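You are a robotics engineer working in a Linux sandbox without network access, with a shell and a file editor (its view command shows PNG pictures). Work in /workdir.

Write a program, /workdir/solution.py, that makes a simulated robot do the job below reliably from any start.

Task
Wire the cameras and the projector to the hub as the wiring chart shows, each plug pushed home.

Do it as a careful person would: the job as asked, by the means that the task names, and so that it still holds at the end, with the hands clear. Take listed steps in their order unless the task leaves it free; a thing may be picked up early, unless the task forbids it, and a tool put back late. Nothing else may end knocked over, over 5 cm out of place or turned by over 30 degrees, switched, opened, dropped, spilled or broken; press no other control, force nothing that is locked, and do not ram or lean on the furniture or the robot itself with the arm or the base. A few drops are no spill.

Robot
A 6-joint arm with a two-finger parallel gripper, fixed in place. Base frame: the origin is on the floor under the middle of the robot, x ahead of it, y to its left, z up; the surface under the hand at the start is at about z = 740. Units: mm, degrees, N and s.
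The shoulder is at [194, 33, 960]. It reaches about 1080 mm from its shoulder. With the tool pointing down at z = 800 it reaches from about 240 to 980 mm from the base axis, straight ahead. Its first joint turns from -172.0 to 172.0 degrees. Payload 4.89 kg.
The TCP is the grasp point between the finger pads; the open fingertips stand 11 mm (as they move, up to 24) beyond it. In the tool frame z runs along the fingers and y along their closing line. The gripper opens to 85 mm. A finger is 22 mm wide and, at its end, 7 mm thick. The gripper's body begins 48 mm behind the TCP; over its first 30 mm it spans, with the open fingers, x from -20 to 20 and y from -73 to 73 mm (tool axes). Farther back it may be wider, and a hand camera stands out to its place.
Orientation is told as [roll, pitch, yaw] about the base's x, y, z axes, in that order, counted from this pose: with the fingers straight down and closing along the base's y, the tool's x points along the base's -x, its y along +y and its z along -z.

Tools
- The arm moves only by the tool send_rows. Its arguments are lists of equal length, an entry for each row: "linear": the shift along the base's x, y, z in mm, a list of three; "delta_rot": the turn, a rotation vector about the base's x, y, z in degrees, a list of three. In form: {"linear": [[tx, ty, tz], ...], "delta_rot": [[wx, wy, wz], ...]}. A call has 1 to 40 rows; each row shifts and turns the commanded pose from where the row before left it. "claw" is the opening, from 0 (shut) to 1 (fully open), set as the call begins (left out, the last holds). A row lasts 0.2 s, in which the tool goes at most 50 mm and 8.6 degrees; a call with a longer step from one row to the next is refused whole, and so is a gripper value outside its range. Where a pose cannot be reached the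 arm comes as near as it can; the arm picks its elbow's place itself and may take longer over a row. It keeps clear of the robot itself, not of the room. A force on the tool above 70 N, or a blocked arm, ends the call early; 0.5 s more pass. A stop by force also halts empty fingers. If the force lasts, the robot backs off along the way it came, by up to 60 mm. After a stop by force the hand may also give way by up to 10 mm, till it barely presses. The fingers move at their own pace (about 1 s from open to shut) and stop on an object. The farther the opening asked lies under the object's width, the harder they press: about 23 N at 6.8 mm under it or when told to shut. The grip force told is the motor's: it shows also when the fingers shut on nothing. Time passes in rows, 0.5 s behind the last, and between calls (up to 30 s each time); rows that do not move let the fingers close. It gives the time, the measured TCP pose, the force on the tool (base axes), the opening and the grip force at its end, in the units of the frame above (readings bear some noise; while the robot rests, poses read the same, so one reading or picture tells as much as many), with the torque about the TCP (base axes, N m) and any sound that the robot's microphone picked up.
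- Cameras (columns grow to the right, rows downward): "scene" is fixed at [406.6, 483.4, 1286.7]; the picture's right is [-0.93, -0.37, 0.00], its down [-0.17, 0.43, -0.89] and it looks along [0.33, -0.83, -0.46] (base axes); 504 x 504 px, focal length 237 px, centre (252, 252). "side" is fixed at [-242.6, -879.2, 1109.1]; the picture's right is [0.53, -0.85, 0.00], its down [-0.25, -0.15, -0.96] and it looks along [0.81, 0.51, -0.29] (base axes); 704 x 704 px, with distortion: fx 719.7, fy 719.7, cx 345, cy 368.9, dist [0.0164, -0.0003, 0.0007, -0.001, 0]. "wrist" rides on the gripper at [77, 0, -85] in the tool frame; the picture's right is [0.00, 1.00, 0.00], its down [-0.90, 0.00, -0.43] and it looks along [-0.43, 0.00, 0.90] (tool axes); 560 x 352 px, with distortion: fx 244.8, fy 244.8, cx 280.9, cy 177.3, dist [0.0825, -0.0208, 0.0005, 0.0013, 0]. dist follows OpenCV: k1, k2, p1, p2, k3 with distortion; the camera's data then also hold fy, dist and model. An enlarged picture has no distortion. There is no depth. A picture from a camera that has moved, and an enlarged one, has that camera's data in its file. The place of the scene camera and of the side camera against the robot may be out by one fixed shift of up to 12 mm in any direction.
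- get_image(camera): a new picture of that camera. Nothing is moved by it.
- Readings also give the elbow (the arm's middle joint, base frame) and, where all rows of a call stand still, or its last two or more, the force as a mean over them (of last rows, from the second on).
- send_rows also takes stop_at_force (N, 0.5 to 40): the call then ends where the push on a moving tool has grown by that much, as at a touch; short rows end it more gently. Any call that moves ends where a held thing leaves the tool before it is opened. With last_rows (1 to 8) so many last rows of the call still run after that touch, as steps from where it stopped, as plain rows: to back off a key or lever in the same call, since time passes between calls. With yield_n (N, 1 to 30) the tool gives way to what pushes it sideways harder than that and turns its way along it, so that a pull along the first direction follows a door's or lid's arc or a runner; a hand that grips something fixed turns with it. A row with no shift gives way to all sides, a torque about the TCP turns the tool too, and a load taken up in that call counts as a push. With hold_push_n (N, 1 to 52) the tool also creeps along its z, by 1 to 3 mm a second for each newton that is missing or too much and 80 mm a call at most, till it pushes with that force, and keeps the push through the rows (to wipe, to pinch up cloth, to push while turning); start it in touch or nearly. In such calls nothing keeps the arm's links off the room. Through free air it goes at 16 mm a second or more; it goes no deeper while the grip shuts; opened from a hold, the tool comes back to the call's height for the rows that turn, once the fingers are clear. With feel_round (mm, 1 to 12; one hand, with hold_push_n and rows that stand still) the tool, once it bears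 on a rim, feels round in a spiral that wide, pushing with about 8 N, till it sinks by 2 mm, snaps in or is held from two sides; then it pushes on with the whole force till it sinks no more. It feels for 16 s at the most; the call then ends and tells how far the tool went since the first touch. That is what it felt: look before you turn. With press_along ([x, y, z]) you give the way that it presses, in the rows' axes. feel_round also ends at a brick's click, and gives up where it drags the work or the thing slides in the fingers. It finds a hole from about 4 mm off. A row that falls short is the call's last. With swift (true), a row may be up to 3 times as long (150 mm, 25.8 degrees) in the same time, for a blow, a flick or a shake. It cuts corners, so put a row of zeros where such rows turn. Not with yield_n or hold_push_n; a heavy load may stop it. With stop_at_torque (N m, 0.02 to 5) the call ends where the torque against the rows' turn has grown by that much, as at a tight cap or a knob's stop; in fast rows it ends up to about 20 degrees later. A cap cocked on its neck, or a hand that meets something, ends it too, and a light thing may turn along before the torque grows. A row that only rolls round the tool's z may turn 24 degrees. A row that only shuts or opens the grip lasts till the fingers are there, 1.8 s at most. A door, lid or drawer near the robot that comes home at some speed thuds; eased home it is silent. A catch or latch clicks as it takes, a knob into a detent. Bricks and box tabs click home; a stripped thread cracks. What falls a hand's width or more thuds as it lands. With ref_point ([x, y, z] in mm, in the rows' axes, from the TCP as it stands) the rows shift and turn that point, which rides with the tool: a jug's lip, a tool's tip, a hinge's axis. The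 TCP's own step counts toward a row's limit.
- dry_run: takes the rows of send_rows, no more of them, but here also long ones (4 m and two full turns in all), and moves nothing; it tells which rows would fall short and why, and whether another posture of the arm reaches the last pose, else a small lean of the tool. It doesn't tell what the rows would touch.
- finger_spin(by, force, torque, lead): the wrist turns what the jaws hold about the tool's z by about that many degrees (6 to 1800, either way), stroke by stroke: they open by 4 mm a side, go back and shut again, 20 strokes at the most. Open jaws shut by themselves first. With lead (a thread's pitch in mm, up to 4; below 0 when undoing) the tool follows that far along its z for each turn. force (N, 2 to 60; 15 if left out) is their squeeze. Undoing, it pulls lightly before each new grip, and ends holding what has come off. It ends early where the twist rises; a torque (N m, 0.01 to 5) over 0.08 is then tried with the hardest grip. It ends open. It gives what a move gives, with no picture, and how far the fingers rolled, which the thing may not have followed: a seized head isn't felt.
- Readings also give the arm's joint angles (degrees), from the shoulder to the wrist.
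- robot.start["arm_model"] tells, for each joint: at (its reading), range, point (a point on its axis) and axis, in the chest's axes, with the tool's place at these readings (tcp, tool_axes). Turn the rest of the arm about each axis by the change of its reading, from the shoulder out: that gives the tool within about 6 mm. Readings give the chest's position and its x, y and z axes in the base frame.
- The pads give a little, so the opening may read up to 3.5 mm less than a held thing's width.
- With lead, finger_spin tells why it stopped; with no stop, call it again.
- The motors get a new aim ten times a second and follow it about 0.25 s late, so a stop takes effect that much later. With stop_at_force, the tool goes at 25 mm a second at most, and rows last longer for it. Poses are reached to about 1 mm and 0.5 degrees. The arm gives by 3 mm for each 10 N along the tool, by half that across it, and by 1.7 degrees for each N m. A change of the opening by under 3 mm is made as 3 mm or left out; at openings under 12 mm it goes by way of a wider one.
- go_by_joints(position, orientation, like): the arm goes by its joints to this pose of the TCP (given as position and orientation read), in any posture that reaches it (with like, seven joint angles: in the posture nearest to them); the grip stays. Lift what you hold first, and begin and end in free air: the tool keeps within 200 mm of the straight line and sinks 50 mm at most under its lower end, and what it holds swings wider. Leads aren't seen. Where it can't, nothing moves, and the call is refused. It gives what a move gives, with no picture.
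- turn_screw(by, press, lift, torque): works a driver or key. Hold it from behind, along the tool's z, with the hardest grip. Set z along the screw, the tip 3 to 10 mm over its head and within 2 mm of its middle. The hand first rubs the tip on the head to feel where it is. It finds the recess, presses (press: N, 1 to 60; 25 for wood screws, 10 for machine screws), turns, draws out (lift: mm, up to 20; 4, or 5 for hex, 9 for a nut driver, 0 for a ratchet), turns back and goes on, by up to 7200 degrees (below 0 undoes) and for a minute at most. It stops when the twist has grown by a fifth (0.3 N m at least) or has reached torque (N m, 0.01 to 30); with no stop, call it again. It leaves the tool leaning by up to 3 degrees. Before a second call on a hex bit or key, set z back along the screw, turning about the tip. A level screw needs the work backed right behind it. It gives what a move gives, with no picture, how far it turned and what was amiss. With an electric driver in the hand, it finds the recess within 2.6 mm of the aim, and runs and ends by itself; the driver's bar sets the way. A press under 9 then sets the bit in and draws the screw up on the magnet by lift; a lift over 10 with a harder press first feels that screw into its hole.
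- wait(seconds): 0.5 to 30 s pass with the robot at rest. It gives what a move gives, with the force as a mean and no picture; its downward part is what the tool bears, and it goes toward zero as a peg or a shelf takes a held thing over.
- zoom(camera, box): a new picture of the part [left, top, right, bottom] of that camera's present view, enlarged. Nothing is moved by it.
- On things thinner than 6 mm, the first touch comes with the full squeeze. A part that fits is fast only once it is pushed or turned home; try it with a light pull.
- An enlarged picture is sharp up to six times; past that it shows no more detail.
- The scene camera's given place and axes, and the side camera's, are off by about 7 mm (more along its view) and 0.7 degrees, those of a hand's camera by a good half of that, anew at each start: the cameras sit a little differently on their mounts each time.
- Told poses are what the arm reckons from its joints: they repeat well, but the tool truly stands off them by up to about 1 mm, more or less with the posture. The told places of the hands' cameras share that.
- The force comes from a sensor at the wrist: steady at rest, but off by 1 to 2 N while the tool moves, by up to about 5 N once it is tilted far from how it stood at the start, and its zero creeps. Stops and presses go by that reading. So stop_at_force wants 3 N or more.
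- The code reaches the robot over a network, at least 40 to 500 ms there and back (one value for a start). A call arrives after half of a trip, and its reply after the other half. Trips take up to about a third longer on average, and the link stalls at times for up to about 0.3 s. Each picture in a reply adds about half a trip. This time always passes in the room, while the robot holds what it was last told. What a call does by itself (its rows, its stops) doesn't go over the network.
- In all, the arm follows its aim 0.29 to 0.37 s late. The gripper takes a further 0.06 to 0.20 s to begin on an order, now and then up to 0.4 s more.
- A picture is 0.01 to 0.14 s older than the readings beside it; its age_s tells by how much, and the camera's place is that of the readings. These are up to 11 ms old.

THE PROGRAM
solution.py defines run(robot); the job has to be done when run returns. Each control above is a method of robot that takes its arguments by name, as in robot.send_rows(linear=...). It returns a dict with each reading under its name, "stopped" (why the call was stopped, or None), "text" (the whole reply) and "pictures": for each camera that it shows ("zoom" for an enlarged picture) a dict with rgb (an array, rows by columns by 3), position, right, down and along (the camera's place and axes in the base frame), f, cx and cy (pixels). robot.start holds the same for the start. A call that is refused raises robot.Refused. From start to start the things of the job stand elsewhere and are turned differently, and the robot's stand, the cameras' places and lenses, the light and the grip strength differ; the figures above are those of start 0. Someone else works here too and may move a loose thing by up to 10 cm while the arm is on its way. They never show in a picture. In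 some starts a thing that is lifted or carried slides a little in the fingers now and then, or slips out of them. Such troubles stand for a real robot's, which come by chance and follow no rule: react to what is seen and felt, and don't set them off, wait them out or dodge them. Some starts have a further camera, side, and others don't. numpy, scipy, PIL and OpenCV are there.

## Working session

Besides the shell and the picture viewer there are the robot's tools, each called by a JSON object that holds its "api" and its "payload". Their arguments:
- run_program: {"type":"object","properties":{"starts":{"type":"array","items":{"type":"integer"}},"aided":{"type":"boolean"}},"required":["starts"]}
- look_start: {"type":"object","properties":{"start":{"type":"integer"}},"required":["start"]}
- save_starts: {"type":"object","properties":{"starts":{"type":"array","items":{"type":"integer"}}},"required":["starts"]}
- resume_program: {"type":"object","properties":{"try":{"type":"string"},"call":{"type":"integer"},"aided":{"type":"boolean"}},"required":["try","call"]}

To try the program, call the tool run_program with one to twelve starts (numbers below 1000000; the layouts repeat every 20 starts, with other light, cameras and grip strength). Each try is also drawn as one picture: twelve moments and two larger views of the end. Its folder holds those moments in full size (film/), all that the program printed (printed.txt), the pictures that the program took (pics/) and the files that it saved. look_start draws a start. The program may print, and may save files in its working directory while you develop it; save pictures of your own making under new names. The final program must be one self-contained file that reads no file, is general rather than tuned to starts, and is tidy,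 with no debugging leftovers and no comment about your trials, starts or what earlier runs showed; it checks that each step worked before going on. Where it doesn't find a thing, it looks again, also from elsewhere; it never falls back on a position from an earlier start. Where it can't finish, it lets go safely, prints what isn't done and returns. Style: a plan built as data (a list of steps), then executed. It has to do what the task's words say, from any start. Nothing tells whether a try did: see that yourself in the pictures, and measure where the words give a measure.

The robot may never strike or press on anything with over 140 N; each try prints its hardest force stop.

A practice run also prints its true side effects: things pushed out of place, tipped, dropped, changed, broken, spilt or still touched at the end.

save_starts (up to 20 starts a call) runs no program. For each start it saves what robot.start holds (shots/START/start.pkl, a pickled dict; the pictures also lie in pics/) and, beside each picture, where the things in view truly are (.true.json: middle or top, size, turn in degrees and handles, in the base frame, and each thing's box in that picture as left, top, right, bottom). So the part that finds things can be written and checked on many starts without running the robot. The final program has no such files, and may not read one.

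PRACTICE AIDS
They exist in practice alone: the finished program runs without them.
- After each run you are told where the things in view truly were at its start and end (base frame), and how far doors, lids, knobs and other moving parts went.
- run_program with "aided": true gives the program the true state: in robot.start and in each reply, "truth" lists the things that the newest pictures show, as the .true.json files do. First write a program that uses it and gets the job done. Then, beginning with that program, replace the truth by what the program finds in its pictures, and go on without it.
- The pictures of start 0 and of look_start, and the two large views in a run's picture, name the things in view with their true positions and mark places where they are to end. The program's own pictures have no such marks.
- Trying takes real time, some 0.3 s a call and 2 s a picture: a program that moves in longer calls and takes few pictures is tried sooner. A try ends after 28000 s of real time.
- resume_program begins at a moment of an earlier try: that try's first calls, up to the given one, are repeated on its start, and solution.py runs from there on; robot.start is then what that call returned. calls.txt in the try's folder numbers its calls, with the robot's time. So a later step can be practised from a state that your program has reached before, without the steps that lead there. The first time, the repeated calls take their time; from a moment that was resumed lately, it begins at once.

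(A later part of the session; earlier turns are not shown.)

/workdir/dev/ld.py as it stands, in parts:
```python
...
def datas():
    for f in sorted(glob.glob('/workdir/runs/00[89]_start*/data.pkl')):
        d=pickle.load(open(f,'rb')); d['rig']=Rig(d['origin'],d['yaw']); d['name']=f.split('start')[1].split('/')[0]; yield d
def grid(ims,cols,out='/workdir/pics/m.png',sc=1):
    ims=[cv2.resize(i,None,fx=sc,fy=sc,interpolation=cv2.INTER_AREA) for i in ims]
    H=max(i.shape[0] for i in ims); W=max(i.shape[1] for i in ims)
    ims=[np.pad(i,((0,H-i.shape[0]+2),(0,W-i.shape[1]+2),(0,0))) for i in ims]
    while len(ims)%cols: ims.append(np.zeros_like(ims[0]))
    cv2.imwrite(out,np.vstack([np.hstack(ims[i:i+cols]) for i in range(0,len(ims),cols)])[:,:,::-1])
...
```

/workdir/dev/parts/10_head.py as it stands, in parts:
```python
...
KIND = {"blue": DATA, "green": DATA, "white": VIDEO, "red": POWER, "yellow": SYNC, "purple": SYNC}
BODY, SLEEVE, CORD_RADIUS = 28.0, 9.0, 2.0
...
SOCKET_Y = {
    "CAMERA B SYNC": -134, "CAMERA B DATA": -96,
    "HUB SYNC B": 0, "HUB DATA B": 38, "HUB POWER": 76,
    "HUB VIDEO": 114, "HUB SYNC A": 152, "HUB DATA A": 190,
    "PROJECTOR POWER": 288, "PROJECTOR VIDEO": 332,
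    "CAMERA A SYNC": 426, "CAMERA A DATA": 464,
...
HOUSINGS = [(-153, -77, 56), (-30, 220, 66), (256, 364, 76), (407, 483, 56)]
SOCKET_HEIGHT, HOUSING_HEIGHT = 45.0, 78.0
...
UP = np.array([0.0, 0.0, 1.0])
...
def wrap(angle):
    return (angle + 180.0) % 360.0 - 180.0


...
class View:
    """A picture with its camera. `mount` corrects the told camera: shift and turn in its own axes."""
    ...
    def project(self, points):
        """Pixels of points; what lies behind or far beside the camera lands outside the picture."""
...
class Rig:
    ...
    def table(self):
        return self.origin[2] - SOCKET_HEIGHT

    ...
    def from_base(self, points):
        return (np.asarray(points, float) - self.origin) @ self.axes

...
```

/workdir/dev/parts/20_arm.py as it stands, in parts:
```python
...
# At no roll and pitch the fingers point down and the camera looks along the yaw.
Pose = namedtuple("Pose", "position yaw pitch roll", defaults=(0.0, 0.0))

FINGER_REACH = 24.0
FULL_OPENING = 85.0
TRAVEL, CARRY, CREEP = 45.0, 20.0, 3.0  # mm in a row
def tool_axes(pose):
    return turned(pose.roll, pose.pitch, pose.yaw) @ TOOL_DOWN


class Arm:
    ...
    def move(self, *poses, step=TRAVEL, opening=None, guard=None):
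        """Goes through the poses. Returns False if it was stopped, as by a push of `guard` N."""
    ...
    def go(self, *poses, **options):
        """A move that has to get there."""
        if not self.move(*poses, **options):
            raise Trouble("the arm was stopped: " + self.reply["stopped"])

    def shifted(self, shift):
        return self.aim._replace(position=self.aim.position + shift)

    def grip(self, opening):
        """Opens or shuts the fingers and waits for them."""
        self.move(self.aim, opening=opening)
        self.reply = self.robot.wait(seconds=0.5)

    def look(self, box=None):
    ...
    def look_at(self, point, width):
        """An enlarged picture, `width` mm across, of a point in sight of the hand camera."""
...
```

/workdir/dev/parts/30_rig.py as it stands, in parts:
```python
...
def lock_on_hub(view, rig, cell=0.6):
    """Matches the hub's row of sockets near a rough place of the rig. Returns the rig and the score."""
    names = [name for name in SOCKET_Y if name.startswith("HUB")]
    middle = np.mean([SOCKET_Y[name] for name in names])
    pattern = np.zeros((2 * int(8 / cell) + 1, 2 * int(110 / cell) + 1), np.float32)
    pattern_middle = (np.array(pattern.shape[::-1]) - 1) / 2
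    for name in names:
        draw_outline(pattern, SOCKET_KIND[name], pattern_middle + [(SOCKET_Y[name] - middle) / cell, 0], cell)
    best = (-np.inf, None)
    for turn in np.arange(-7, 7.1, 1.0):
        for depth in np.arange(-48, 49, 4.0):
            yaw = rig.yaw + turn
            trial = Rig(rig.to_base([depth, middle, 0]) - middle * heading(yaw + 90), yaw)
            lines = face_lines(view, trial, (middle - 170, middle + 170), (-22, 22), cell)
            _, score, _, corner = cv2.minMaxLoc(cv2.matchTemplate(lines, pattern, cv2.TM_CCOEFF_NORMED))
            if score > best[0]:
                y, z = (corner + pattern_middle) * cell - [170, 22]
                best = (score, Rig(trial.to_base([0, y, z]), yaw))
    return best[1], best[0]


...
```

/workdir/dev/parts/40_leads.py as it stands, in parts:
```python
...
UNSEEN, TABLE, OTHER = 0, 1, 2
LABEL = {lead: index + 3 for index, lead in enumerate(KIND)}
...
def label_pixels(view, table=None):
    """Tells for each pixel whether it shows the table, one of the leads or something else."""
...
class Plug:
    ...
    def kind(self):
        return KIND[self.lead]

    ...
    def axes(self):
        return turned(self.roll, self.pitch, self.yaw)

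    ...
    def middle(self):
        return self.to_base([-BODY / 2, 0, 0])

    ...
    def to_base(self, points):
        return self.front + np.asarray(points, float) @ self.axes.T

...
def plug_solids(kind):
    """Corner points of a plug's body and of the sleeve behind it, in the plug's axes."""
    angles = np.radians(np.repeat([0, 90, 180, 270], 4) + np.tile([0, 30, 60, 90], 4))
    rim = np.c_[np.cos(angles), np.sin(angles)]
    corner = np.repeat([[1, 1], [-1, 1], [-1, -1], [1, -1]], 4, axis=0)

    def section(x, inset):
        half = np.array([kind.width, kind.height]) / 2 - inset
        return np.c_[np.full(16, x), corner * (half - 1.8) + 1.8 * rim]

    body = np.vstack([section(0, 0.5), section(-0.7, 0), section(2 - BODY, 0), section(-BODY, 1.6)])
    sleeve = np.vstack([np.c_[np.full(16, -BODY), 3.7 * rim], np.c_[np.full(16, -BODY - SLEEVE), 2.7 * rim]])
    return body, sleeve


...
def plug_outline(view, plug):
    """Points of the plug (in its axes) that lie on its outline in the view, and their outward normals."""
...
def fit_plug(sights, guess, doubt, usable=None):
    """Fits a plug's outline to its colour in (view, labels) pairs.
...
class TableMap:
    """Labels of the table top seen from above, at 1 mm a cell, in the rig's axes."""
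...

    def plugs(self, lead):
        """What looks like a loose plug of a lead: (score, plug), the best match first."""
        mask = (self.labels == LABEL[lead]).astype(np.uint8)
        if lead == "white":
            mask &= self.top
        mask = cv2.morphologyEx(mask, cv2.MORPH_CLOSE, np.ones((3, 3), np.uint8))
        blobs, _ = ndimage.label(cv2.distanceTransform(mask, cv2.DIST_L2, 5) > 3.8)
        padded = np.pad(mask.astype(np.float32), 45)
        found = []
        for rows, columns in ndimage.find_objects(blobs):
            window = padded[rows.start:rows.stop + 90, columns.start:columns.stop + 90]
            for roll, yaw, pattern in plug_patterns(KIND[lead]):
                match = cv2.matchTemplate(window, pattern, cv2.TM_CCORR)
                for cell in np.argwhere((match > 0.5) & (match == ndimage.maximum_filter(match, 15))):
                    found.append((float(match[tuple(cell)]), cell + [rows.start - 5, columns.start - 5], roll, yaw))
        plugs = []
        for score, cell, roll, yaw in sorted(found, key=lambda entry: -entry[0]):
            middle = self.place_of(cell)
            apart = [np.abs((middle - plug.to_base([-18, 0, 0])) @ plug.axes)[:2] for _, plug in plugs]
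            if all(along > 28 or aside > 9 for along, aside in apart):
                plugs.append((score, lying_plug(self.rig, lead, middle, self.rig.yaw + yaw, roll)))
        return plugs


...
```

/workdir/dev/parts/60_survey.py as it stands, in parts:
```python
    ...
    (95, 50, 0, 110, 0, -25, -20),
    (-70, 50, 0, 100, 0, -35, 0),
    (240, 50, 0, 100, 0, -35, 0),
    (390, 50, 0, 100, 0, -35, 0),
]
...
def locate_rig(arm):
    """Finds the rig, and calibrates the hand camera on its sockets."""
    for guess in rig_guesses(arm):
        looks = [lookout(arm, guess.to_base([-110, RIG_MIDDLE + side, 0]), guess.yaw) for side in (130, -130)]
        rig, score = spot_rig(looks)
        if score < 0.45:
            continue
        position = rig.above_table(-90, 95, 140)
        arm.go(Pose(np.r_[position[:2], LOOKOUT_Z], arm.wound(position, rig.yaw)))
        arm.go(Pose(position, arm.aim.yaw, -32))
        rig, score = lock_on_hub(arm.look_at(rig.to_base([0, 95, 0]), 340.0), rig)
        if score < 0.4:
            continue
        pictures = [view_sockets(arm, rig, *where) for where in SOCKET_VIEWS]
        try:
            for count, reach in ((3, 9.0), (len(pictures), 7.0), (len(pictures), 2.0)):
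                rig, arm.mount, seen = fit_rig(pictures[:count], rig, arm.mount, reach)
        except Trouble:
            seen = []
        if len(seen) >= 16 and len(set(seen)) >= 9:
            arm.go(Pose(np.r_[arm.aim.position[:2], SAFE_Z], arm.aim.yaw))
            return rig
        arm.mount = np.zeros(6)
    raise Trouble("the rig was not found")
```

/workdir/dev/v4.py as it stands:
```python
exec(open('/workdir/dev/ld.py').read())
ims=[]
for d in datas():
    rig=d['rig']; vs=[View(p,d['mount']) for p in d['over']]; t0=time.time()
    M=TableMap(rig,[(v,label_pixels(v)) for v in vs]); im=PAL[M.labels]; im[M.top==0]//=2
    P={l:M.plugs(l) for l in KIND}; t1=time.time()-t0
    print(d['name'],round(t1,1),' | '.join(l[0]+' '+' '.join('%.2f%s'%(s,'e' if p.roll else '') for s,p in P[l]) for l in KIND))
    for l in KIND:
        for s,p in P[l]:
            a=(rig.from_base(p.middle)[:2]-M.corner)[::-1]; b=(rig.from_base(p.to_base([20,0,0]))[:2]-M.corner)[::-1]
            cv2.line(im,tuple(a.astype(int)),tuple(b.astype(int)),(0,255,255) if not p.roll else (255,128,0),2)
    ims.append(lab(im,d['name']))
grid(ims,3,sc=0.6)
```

```bash
cd /workdir && python3 - <<'EOF'
p='dev/parts/40_leads.py'
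s=open(p).read()
s=s.replace('''        if lead == "white":
            mask &= self.top
        mask = cv2.morphologyEx(mask, cv2.MORPH_CLOSE, np.ones((3, 3), np.uint8))
''','''        mask = self.mask(lead)
''').replace('''        mask = (self.labels == LABEL[lead]).astype(np.uint8)
        mask = self.mask(lead)
''','''        mask = self.mask(lead)
''').replace('''    def plugs(self, lead):''','''    def mask(self, lead):
        """1 where a lead lies; the pale floor and a strip of tape across the table are left out."""
        mask = cv2.morphologyEx((self.labels == LABEL[lead]).astype(np.uint8), cv2.MORPH_CLOSE, np.ones((3, 3), np.uint8))
        if lead == "white":
            mask &= self.top
        broad = cv2.morphologyEx(mask, cv2.MORPH_OPEN, np.ones((7, 7), np.uint8))
        mask[:, ndimage.maximum_filter1d(broad.sum(0), 15) > 150] = 0
        return mask

    def plugs(self, lead):''')
open(p,'w').write(s)
EOF
python3 dev/v4.py
cat > dev/v5.py <<'EOF'
exec(open('/workdir/dev/ld.py').read())
ims=[]
for d in datas():
    if d['name']!='23': continue
    rig=d['rig']; vs=[View(p,d['mount']) for p in d['over']]
    M=TableMap(rig,[(v,label_pixels(v)) for v in vs]); P={l:[p for s,p in M.plugs(l)] for l in KIND}
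    for t,a,b in d['close'][:5]:
        l=t['name'].split()[0]; c=np.array(t['centre'])
        g=min(P[l],key=lambda p:np.linalg.norm(p.middle-c))
        S=[(v,label_pixels(v)) for v in (View(a,d['mount']),View(b,d['mount']))]
        p,sh=fit_plug(S,g,[5,5,3,10,0.01,0.01])
        for v,lb in S:
            im=cv2.resize(v.rgb,None,fx=2,fy=2,interpolation=cv2.INTER_CUBIC); pts,_=plug_outline(v,p)
            for u in v.project(p.to_base(pts)): cv2.circle(im,tuple(np.round((u*2+0.5)*8).astype(int)),8,(255,0,255),-1,cv2.LINE_AA,3)
            u=(v.project(p.middle)*2).astype(int); ims.append(im[max(0,u[1]-230):u[1]+250,u[0]-150:u[0]+150])
        print(l,v.rgb.shape)
grid(ims[0::2]+ims[1::2],5)
EOF
python3 dev/v5.py
```

```text
1 0.9 b 0.99 0.99 | g 1.00 0.95 | w 0.98 0.98 | r 0.99 0.97 | y 0.95 | p 0.96 0.94
19 0.9 b 0.97 0.96 | g 0.75e | w 1.00 0.98 | r 0.98 0.97 0.65 0.59 | y 0.96 0.95 | p 0.96 0.95
12 1.5 b 0.98 0.98 | g 0.99 0.97 | w 0.99 0.99 | r 0.99 0.99 | y 0.98 0.98 | p 0.98 0.98
18 1.2 b 0.99 0.97 0.52e | g 0.99 0.98 | w 0.98 0.97 0.50e | r 0.96 0.94 | y 0.97 0.97 | p 0.98 0.97
2 1.2 b 0.97 0.97 | g 0.99 0.96 | w 0.99 0.98 | r 0.98 0.96 0.71 0.71 | y 0.97 0.97 | p 0.95 0.94
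23 0.9 b 0.97 0.96 | g 0.99 0.96 | w 0.95 0.93 | r 0.98 0.97 | y 0.98 0.96 | p 0.95 0.94
4 1.0 b 0.99 0.98 | g 0.95 0.94 0.53e | w 0.98 0.98 | r 0.97 0.96 | y 0.97 0.95 | p 0.97 0.96
6 1.4 b 0.99 0.99 | g 0.99 0.76e | w 0.99 0.98 0.69e 0.67e 0.66e 0.65e 0.65e 0.65 0.65e 0.61e 0.60 0.60e 0.58 0.58 0.57 0.55 0.52e 0.52 | r 0.97 0.97 | y 0.96 | p 0.96 0.96
7 1.2 b 0.99 0.98 | g 0.98 0.73 | w 1.00 1.00 0.59e | r 0.97 0.97 | y 0.98 0.96 0.62 | p 0.97 0.94 0.58
9 1.1 b 0.98 0.98 | g 0.99 0.96 | w 0.98 0.98 | r 0.98 0.96 | y 0.98 0.98 | p 0.98 0.98
yellow (350, 560, 3)
red (350, 560, 3)
blue (350, 560, 3)
blue (350, 560, 3)
green (350, 560, 3)
```

View /workdir/pics/m.png

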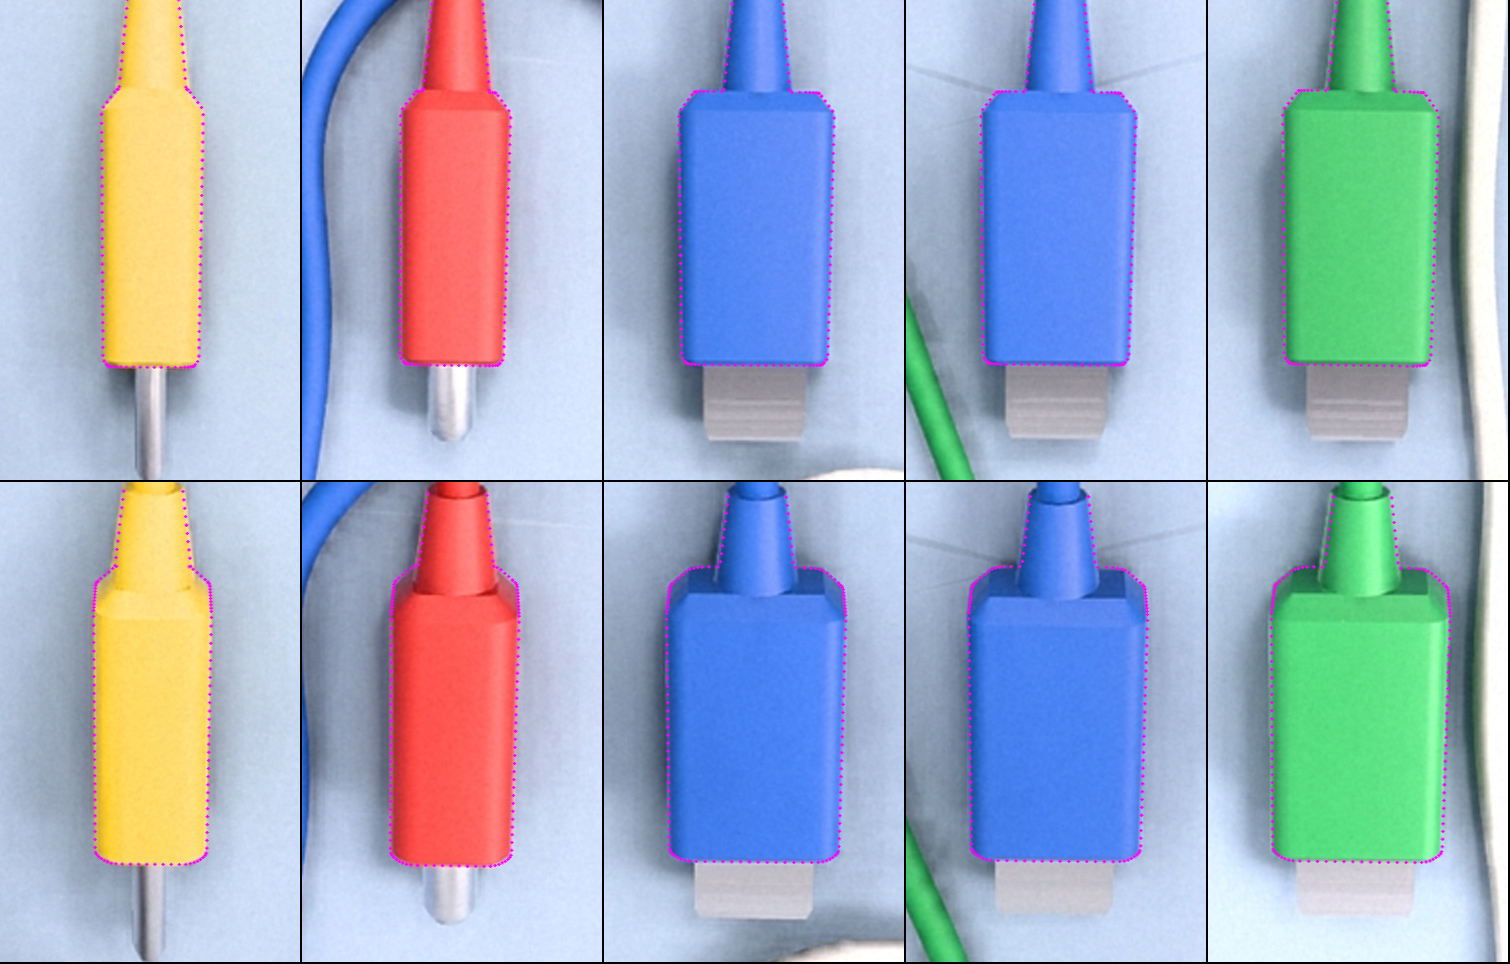

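```bash
cd /workdir && cat > dev/v6.py <<'EOF'
exec(open('/workdir/dev/ld.py').read())
cases=[]
for d in datas():
    rig=d['rig']; vs=[View(p,d['mount']) for p in d['over']]
    M=TableMap(rig,[(v,label_pixels(v)) for v in vs]); P={l:[p for s,p in M.plugs(l) if s>0.9] for l in KIND}
    for t,a,b in d['close']:
        l=t['name'].split()[0]; c=np.array(t['centre'])
        if not P[l] or t['tilt']<89.5 or l=='white': continue
        g=min(P[l],key=lambda p:np.linalg.norm(p.middle-c))
        if np.linalg.norm(g.middle-c)>10: continue
        S=[(v,label_pixels(v)) for v in (View(a,d['mount']),View(b,d['mount']))]
        p,sh=fit_plug(S,g,[5,5,3,10,6,10])
        if sh>0.9 and abs(p.pitch)<4: cases.append((rig,S,p))
print(len(cases))
def mk(fi=0.5,fl=0.7,rl=2,ri=1.6,r0=3.7,r1=2.7,cr=1.8,L=28,cr2=1.8):
    def plug_solids(kind):
        angles = np.radians(np.repeat([0, 90, 180, 270], 4) + np.tile([0, 30, 60, 90], 4))
        rim = np.c_[np.cos(angles), np.sin(angles)]
        corner = np.repeat([[1, 1], [-1, 1], [-1, -1], [1, -1]], 4, axis=0)
        def section(x, inset,c=cr):
            half = np.array([kind.width, kind.height]) / 2 - inset
            return np.c_[np.full(16, x), corner * (half - c) + c * rim]
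        body = np.vstack([section(0, fi), section(-fl, 0), section(rl - L, 0), section(-L, ri,cr2)])
        sleeve = np.vstack([np.c_[np.full(16, -L), r0 * rim], np.c_[np.full(16, -BODY - SLEEVE), r1 * rim]])
        return body, sleeve
    return plug_solids
for kw in [{},dict(r0=3.5,r1=2.5),dict(r0=3.5,r1=2.5,fi=0.3,fl=0.4),dict(r0=3.5,r1=2.5,fi=0.01,fl=0.01),dict(r0=3.5,r1=2.5,ri=2),dict(r0=3.5,r1=2.5,ri=1.2),dict(r0=3.5,r1=2.5,cr2=0.6),dict(r0=3.5,r1=2.5,cr2=0.6,ri=2),dict(r0=3.5,r1=2.5,cr=1.2),dict(r0=3.5,r1=2.5,cr=2.4),dict(r0=3.5,r1=2.5,L=27.6),dict(r0=3.5,r1=2.5,L=28.4)]:
    plug_solids=mk(**kw); E=[]
    for rig,S,p in cases:
        q,sh=fit_plug(S,p,[5,5,3,10,6,10]); r=[]
        for v,lb in S:
            m=cv2.GaussianBlur((lb==LABEL[q.lead]).astype(np.float32),(0,0),1.0)
            pts,n=plug_outline(v,q); u=v.project(q.to_base(pts)); sc=v.focal[0]/((q.middle-v.origin)@v.axes[2]); st=np.linspace(-1,1,41)
            ln=(u[:,None]+st[:,None]*sc*n[:,None]).astype(np.float32); lv=cv2.remap(m,ln[...,0],ln[...,1],cv2.INTER_LINEAR)
            e=lv.mean(1)*2-1; r+=list(e)
        r=np.array(r); E.append([q.pitch,q.middle[2]-rig.table-q.kind.height/2,np.median(r),np.mean(np.abs(r-np.median(r)))])
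    E=np.array(E); print(kw,E.mean(0).round(3),E.std(0).round(2))
EOF
python3 dev/v6.py
```

```text
43
{} [1.987 0.407 0.013 0.126] [1.44 0.49 0.07 0.03]
{'r0': 3.5, 'r1': 2.5} [2.209 0.436 0.024 0.156] [1.46 0.48 0.07 0.03]
{'r0': 3.5, 'r1': 2.5, 'fi': 0.3, 'fl': 0.4} [2.763 0.299 0.014 0.164] [1.15 0.49 0.07 0.03]
{'r0': 3.5, 'r1': 2.5, 'fi': 0.01, 'fl': 0.01} [3.316 0.087 0.005 0.179] [1.21 0.55 0.07 0.03]
{'r0': 3.5, 'r1': 2.5, 'ri': 2} [1.761 0.367 0.055 0.151] [1.89 0.47 0.08 0.03]
{'r0': 3.5, 'r1': 2.5, 'ri': 1.2} [ 3.216  0.633 -0.007  0.18 ] [1.94 0.71 0.08 0.03]
{'r0': 3.5, 'r1': 2.5, 'cr2': 0.6} [3.154 0.615 0.009 0.162] [1.51 0.52 0.08 0.03]
{'r0': 3.5, 'r1': 2.5, 'cr2': 0.6, 'ri': 2} [2.459 0.522 0.037 0.151] [1.54 0.44 0.07 0.03]
{'r0': 3.5, 'r1': 2.5, 'cr': 1.2} [2.162 0.332 0.007 0.166] [1.31 0.47 0.07 0.03]
{'r0': 3.5, 'r1': 2.5, 'cr': 2.4} [1.418 0.382 0.051 0.154] [1.55 0.46 0.07 0.03]
{'r0': 3.5, 'r1': 2.5, 'L': 27.6} [1.931 0.468 0.081 0.15 ] [1.9  0.51 0.08 0.03]
{'r0': 3.5, 'r1': 2.5, 'L': 28.4} [ 2.633  0.443 -0.019  0.19 ] [2.97 0.79 0.09 0.03]
```

```bash
cd /workdir && python3 - <<'EOF'
s=open('dev/v6.py').read()
i=s.index("for kw in ["); j=s.index("]:\n",i)
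s=s[:i]+"for kw in [dict(r0=3.9,r1=2.8),dict(r0=4.0,r1=2.6),dict(r0=3.8,r1=3.0),dict(r0=3.8,r1=2.8,fi=0.8,fl=0.8),dict(r0=3.8,r1=2.8,fi=1,fl=1),dict(r0=3.8,r1=2.8,fi=0.8,fl=0.8,cr=2.1,cr2=2.1),dict(r0=3.8,r1=2.8,fi=0.8,fl=0.8,ri=1.9),dict(r0=3.8,r1=2.8,fi=0.8,fl=0.8,ri=1.9,rl=2.4),dict(r0=3.8,r1=2.8,fi=0.8,fl=0.8,ri=1.6,rl=2.4),dict(r0=3.8,r1=2.8,fi=0.6,fl=0.6,ri=1.8,rl=2.2,cr=2.0,cr2=1.5)"+s[j:]
open('dev/v6.py','w').write(s)
EOF
python3 dev/v6.py
```

```text
43
{'r0': 3.9, 'r1': 2.8} [ 1.522  0.341 -0.005  0.109] [1.42 0.47 0.07 0.03]
{'r0': 4.0, 'r1': 2.6} [1.443 0.305 0.006 0.112] [1.28 0.47 0.07 0.03]
{'r0': 3.8, 'r1': 3.0} [ 1.72   0.409 -0.016  0.113] [1.61 0.46 0.07 0.03]
{'r0': 3.8, 'r1': 2.8, 'fi': 0.8, 'fl': 0.8} [0.697 0.407 0.014 0.113] [1.46 0.48 0.07 0.03]
{'r0': 3.8, 'r1': 2.8, 'fi': 1, 'fl': 1} [-0.061  0.444  0.023  0.113] [1.58 0.48 0.07 0.03]
{'r0': 3.8, 'r1': 2.8, 'fi': 0.8, 'fl': 0.8, 'cr': 2.1, 'cr2': 2.1} [0.196 0.354 0.03  0.106] [1.45 0.47 0.07 0.03]
{'r0': 3.8, 'r1': 2.8, 'fi': 0.8, 'fl': 0.8, 'ri': 1.9} [0.448 0.375 0.034 0.106] [1.57 0.5  0.07 0.03]
{'r0': 3.8, 'r1': 2.8, 'fi': 0.8, 'fl': 0.8, 'ri': 1.9, 'rl': 2.4} [0.366 0.347 0.054 0.101] [1.45 0.52 0.07 0.03]
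{'r0': 3.8, 'r1': 2.8, 'fi': 0.8, 'fl': 0.8, 'ri': 1.6, 'rl': 2.4} [0.693 0.39  0.033 0.106] [1.19 0.48 0.07 0.03]
{'r0': 3.8, 'r1': 2.8, 'fi': 0.6, 'fl': 0.6, 'ri': 1.8, 'rl': 2.2, 'cr': 2.0, 'cr2': 1.5} [1.276 0.391 0.031 0.103] [1.44 0.51 0.07 0.03]
```

```bash
cd /workdir && python3 - <<'EOF'
s=open('dev/v6.py').read()
i=s.index("for kw in ["); j=s.index("]:\n",i)
s=s[:i]+"B=dict(r0=4.0,r1=2.8,fi=0.7,fl=0.7,ri=1.8,rl=2.3,cr=2.0,cr2=2.0)\nfor kw in [B,{**B,'L':28.2},{**B,'L':27.8},{**B,'cr':2.4,'cr2':2.4},{**B,'cr':2.4,'cr2':1.0},{**B,'rl':3},{**B,'ri':2.1,'rl':2.5},{**B,'r0':4.2},{**B,'r1':2.6},{**B,'fi':0.5,'fl':0.5}"+s[j:]
open('dev/v6.py','w').write(s)
EOF
python3 dev/v6.py
```

```text
43
{'r0': 4.0, 'r1': 2.8, 'fi': 0.7, 'fl': 0.7, 'ri': 1.8, 'rl': 2.3, 'cr': 2.0, 'cr2': 2.0} [0.365 0.306 0.033 0.095] [1.36 0.51 0.07 0.03]
{'r0': 4.0, 'r1': 2.8, 'fi': 0.7, 'fl': 0.7, 'ri': 1.8, 'rl': 2.3, 'cr': 2.0, 'cr2': 2.0, 'L': 28.2} [0.451 0.262 0.005 0.095] [1.25 0.49 0.07 0.03]
{'r0': 4.0, 'r1': 2.8, 'fi': 0.7, 'fl': 0.7, 'ri': 1.8, 'rl': 2.3, 'cr': 2.0, 'cr2': 2.0, 'L': 27.8} [0.367 0.348 0.06  0.102] [1.45 0.52 0.08 0.03]
{'r0': 4.0, 'r1': 2.8, 'fi': 0.7, 'fl': 0.7, 'ri': 1.8, 'rl': 2.3, 'cr': 2.4, 'cr2': 2.4} [-0.157  0.253  0.055  0.097] [1.36 0.51 0.07 0.03]
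{'r0': 4.0, 'r1': 2.8, 'fi': 0.7, 'fl': 0.7, 'ri': 1.8, 'rl': 2.3, 'cr': 2.4, 'cr2': 1.0} [0.488 0.407 0.038 0.095] [1.31 0.52 0.07 0.03]
{'r0': 4.0, 'r1': 2.8, 'fi': 0.7, 'fl': 0.7, 'ri': 1.8, 'rl': 3, 'cr': 2.0, 'cr2': 2.0} [0.149 0.194 0.062 0.104] [1.15 0.51 0.07 0.03]
{'r0': 4.0, 'r1': 2.8, 'fi': 0.7, 'fl': 0.7, 'ri': 2.1, 'rl': 2.5, 'cr': 2.0, 'cr2': 2.0} [0.169 0.261 0.06  0.105] [1.47 0.53 0.08 0.03]
{'r0': 4.2, 'r1': 2.8, 'fi': 0.7, 'fl': 0.7, 'ri': 1.8, 'rl': 2.3, 'cr': 2.0, 'cr2': 2.0} [0.313 0.317 0.02  0.099] [1.34 0.5  0.07 0.03]
{'r0': 4.0, 'r1': 2.6, 'fi': 0.7, 'fl': 0.7, 'ri': 1.8, 'rl': 2.3, 'cr': 2.0, 'cr2': 2.0} [0.401 0.285 0.051 0.098] [1.25 0.49 0.07 0.03]
{'r0': 4.0, 'r1': 2.8, 'fi': 0.5, 'fl': 0.5, 'ri': 1.8, 'rl': 2.3, 'cr': 2.0, 'cr2': 2.0} [1.004 0.246 0.022 0.094] [1.21 0.49 0.07 0.03]
```

```bash
cd /workdir && python3 - <<'EOF'
p='dev/parts/40_leads.py'
s=open(p).read()
s=s.replace("corner * (half - 1.8) + 1.8 * rim","corner * (half - 2.2) + 2.2 * rim")
s=s.replace("[section(0, 0.5), section(-0.7, 0), section(2 - BODY, 0), section(-BODY, 1.6)]","[section(0, 0.7), section(-0.7, 0), section(2.4 - BODY, 0), section(-BODY, 1.8)]")
s=s.replace("3.7 * rim], np.c_[np.full(16, -BODY - SLEEVE), 2.7 * rim]","4.0 * rim], np.c_[np.full(16, -BODY - SLEEVE), 2.8 * rim]")
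s=s.replace('''def plug_solids(kind):''','''def pose_for(held, goal, yaw):
    """The tool's pose, with a yaw near the one given, that brings a plug held as at NEUTRAL to a goal."""
    turn = goal.axes @ held.axes.T
    roll, pitch, tool_yaw = Rotation.from_matrix(turn).as_euler("xyz", degrees=True)
    return Pose(goal.front - turn @ held.front, yaw + wrap(tool_yaw - yaw), pitch, roll)


def plug_solids(kind):''')
s=s.replace('''        """What looks like a loose plug of a lead: (score, plug), the best match first."""''','''        """What looks like a loose plug of a lead, as (score, plug), the best match first."""''')
open(p,'w').write(s)

p='dev/parts/20_arm.py'
s=open(p).read()
s=s.replace('''FINGER_REACH = 24.0''','''NEUTRAL = Pose(np.zeros(3), 0.0)

FINGER_REACH = 24.0''')
s=s.replace('''defaults=(0.0, 0.0))

NEUTRAL''','''defaults=(0.0, 0.0))
NEUTRAL''')
s=s.replace('''    def grip(self, opening):''','''    def settle(self, pose):
        """Goes to a pose nearby, and takes out what the arm falls short by."""
        self.go(pose, step=CREEP)
        for _ in range(3):
            self.rest()
            miss = pose.position - self.pose.position
            if np.linalg.norm(miss) < 0.25:
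                break
            self.go(self.shifted(np.clip(0.8 * miss, -1.5, 1.5)))

    def rest(self):
        self.reply = self.robot.wait(seconds=0.5)

    def grip(self, opening):''')
s=s.replace('''        self.move(self.aim, opening=opening)
        self.reply = self.robot.wait(seconds=0.5)
''','''        self.move(self.aim, opening=opening)
        self.rest()
''')
open(p,'w').write(s)

p='dev/parts/30_rig.py'
s=open(p).read()
s=s.replace("np.arange(-48, 49, 4.0)","np.arange(-36, 81, 4.0)")
open(p,'w').write(s)
p='dev/parts/60_survey.py'
s=open(p).read()
s=s.replace("if score < 0.45:","if score < 0.35:")
s=s.replace('''        rig, score = lock_on_hub(arm.look_at(rig.to_base([0, 95, 0]), 340.0), rig)
''','''        view = arm.look_at(rig.to_base([20, 95, 0]), 360.0)
        rig, score = lock_on_hub(view, rig)
''')
s=s.replace("(-70, 50, 0, 100, 0, -35, 0),","(-70, 60, 0, 135, 0, -30, 0),").replace("(240, 50, 0, 100, 0, -35, 0),","(240, 60, 0, 135, 0, -30, 0),").replace("(390, 50, 0, 100, 0, -35, 0),","(390, 60, 0, 145, 0, -30, 0),")
open(p,'w').write(s)
EOF
cat > dev/parts/50_hand.py <<'EOF'


# ---------------------------------------------------------------- room for the hand

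# A way to take hold: the tool's pose, the opening on the way down, the width of what is taken.
Grasp = namedtuple("Grasp", "pose opening width")

PAD_HALF, PAD_THICK = 11.0, 7.0
CHART_X = 85.0


def lattice(*spans):
    """All combinations of the values in the spans, as points."""
    return np.stack(np.meshgrid(*spans, indexing="ij"), -1).reshape(-1, len(spans))


def hand_points(pose, opening):
    """Points over the outside of the hand and its camera."""
    half = opening / 2
    z, thick, wide = np.array([
        (-160, 45, 45), (-102, 37, 50), (-83, 18, 67), (-50, 18, 65), (-22, 14, half + 30), (-9, PAD_HALF, half + 24),
        (16, PAD_HALF, half + 14), (20, PAD_HALF, half + PAD_THICK), (FINGER_REACH, PAD_HALF, half + PAD_THICK)]).T
    points = lattice([-1, 0, 1], np.linspace(-1, 1, 7), np.arange(-160, FINGER_REACH + 1, 4))
    points[:, 0] *= np.interp(points[:, 2], z, thick)
    points[:, 1] *= np.interp(points[:, 2], z, wide)
    fittings = lattice([-53, 66, 82, 98], [-17, 0, 17], [-120, -100, -83])
    return pose.position + np.vstack([points, fittings]) @ tool_axes(pose).T


def clearance(rig, pose, opening, filled=()):
    """How far the hand stays from the rig, from the chart behind it and from plugs in sockets."""
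    boxes = [([0, right, 0], [depth, left, HOUSING_HEIGHT + 4]) for right, left, depth in HOUSINGS]
    boxes.append(([-7, HOUSINGS[0][0] - 30, 0], [CHART_X, HOUSINGS[-1][1] + 30, 13]))
    boxes.append(([CHART_X, HOUSINGS[0][0], 0], [300, HOUSINGS[-1][1], 300]))
    boxes += [([-BODY - SLEEVE, SOCKET_Y[name] - 10, SOCKET_HEIGHT - 6], [0, SOCKET_Y[name] + 10, SOCKET_HEIGHT + 6])
              for name in filled]
    points = rig.from_base(hand_points(pose, opening)) + SOCKET_HEIGHT * UP
    return min(np.linalg.norm(points - np.clip(points, low, high), axis=1).min() for low, high in boxes)


def lowered(rig, pose, opening, height):
    """The pose drawn back along the fingers until they stay at least that high over the table."""
    along = tool_axes(pose)[:, 2]
    lack = max(0.0, rig.table + height - hand_points(pose, opening)[:, 2].min())
    return pose._replace(position=pose.position + along * lack / along[2])


def crowding(rig, sights, grasp, margin):
    """The share of the fingers' way down that every sight shows taken up by one and the same lead."""
    aside = np.arange(grasp.width / 2 + margin, grasp.opening / 2 + PAD_THICK + 0.6, 1.0)
    points = lattice(np.arange(-PAD_HALF, PAD_HALF + 1), np.r_[-aside, aside], FINGER_REACH - np.arange(1, 45, 1.5))
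    points = grasp.pose.position + points @ tool_axes(grasp.pose).T
    seen = []
    for view, labels in sights:
        pixels = view.project(points[:, None]).astype(np.float32)
        seen.append(cv2.remap(labels, pixels[..., 0], pixels[..., 1], cv2.INTER_NEAREST, borderValue=UNSEEN))
    return float(((seen[0] > OTHER) & (np.array(seen) == seen[0]).all(0)).mean())


def plug_grasps(rig, plug, yaw, leans=(0.0,)):
    """Yields ways to take a plug by its sides, the best first; `leans` tilt the hand sideways."""
    pitch = float(np.clip(plug.pitch, -25, 25))
    roll = float(np.clip(wrap(4 * plug.roll) / 4, -25, 25))
    width = plug.kind.height if plug.on_edge else plug.kind.width
    for lean in leans:
        for height, back, play in lattice([0.7, 4.8], [16.5, 20, 24], [10, 5]):
            pose = Pose(np.zeros(3), yaw, pitch, roll + lean)
            depth = plug.kind.height / 2 if not plug.on_edge else plug.kind.width / 2
            position = plug.to_base([-back, 0, 0]) - tool_axes(pose)[:, 2] * (FINGER_REACH - depth)
            yield Grasp(lowered(rig, pose._replace(position=position), width + play, height), width + play, width)
EOF
git init -q 2>/dev/null; echo -e "runs/\nshots/\npics/\nstart0/" > .gitignore; git add -A >/dev/null 2>&1; git -c user.name=x -c user.email=x@x commit -qm "parts" ; git log --oneline | head -3
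```

```text
bash: git: command not found
bash: git: command not found
```

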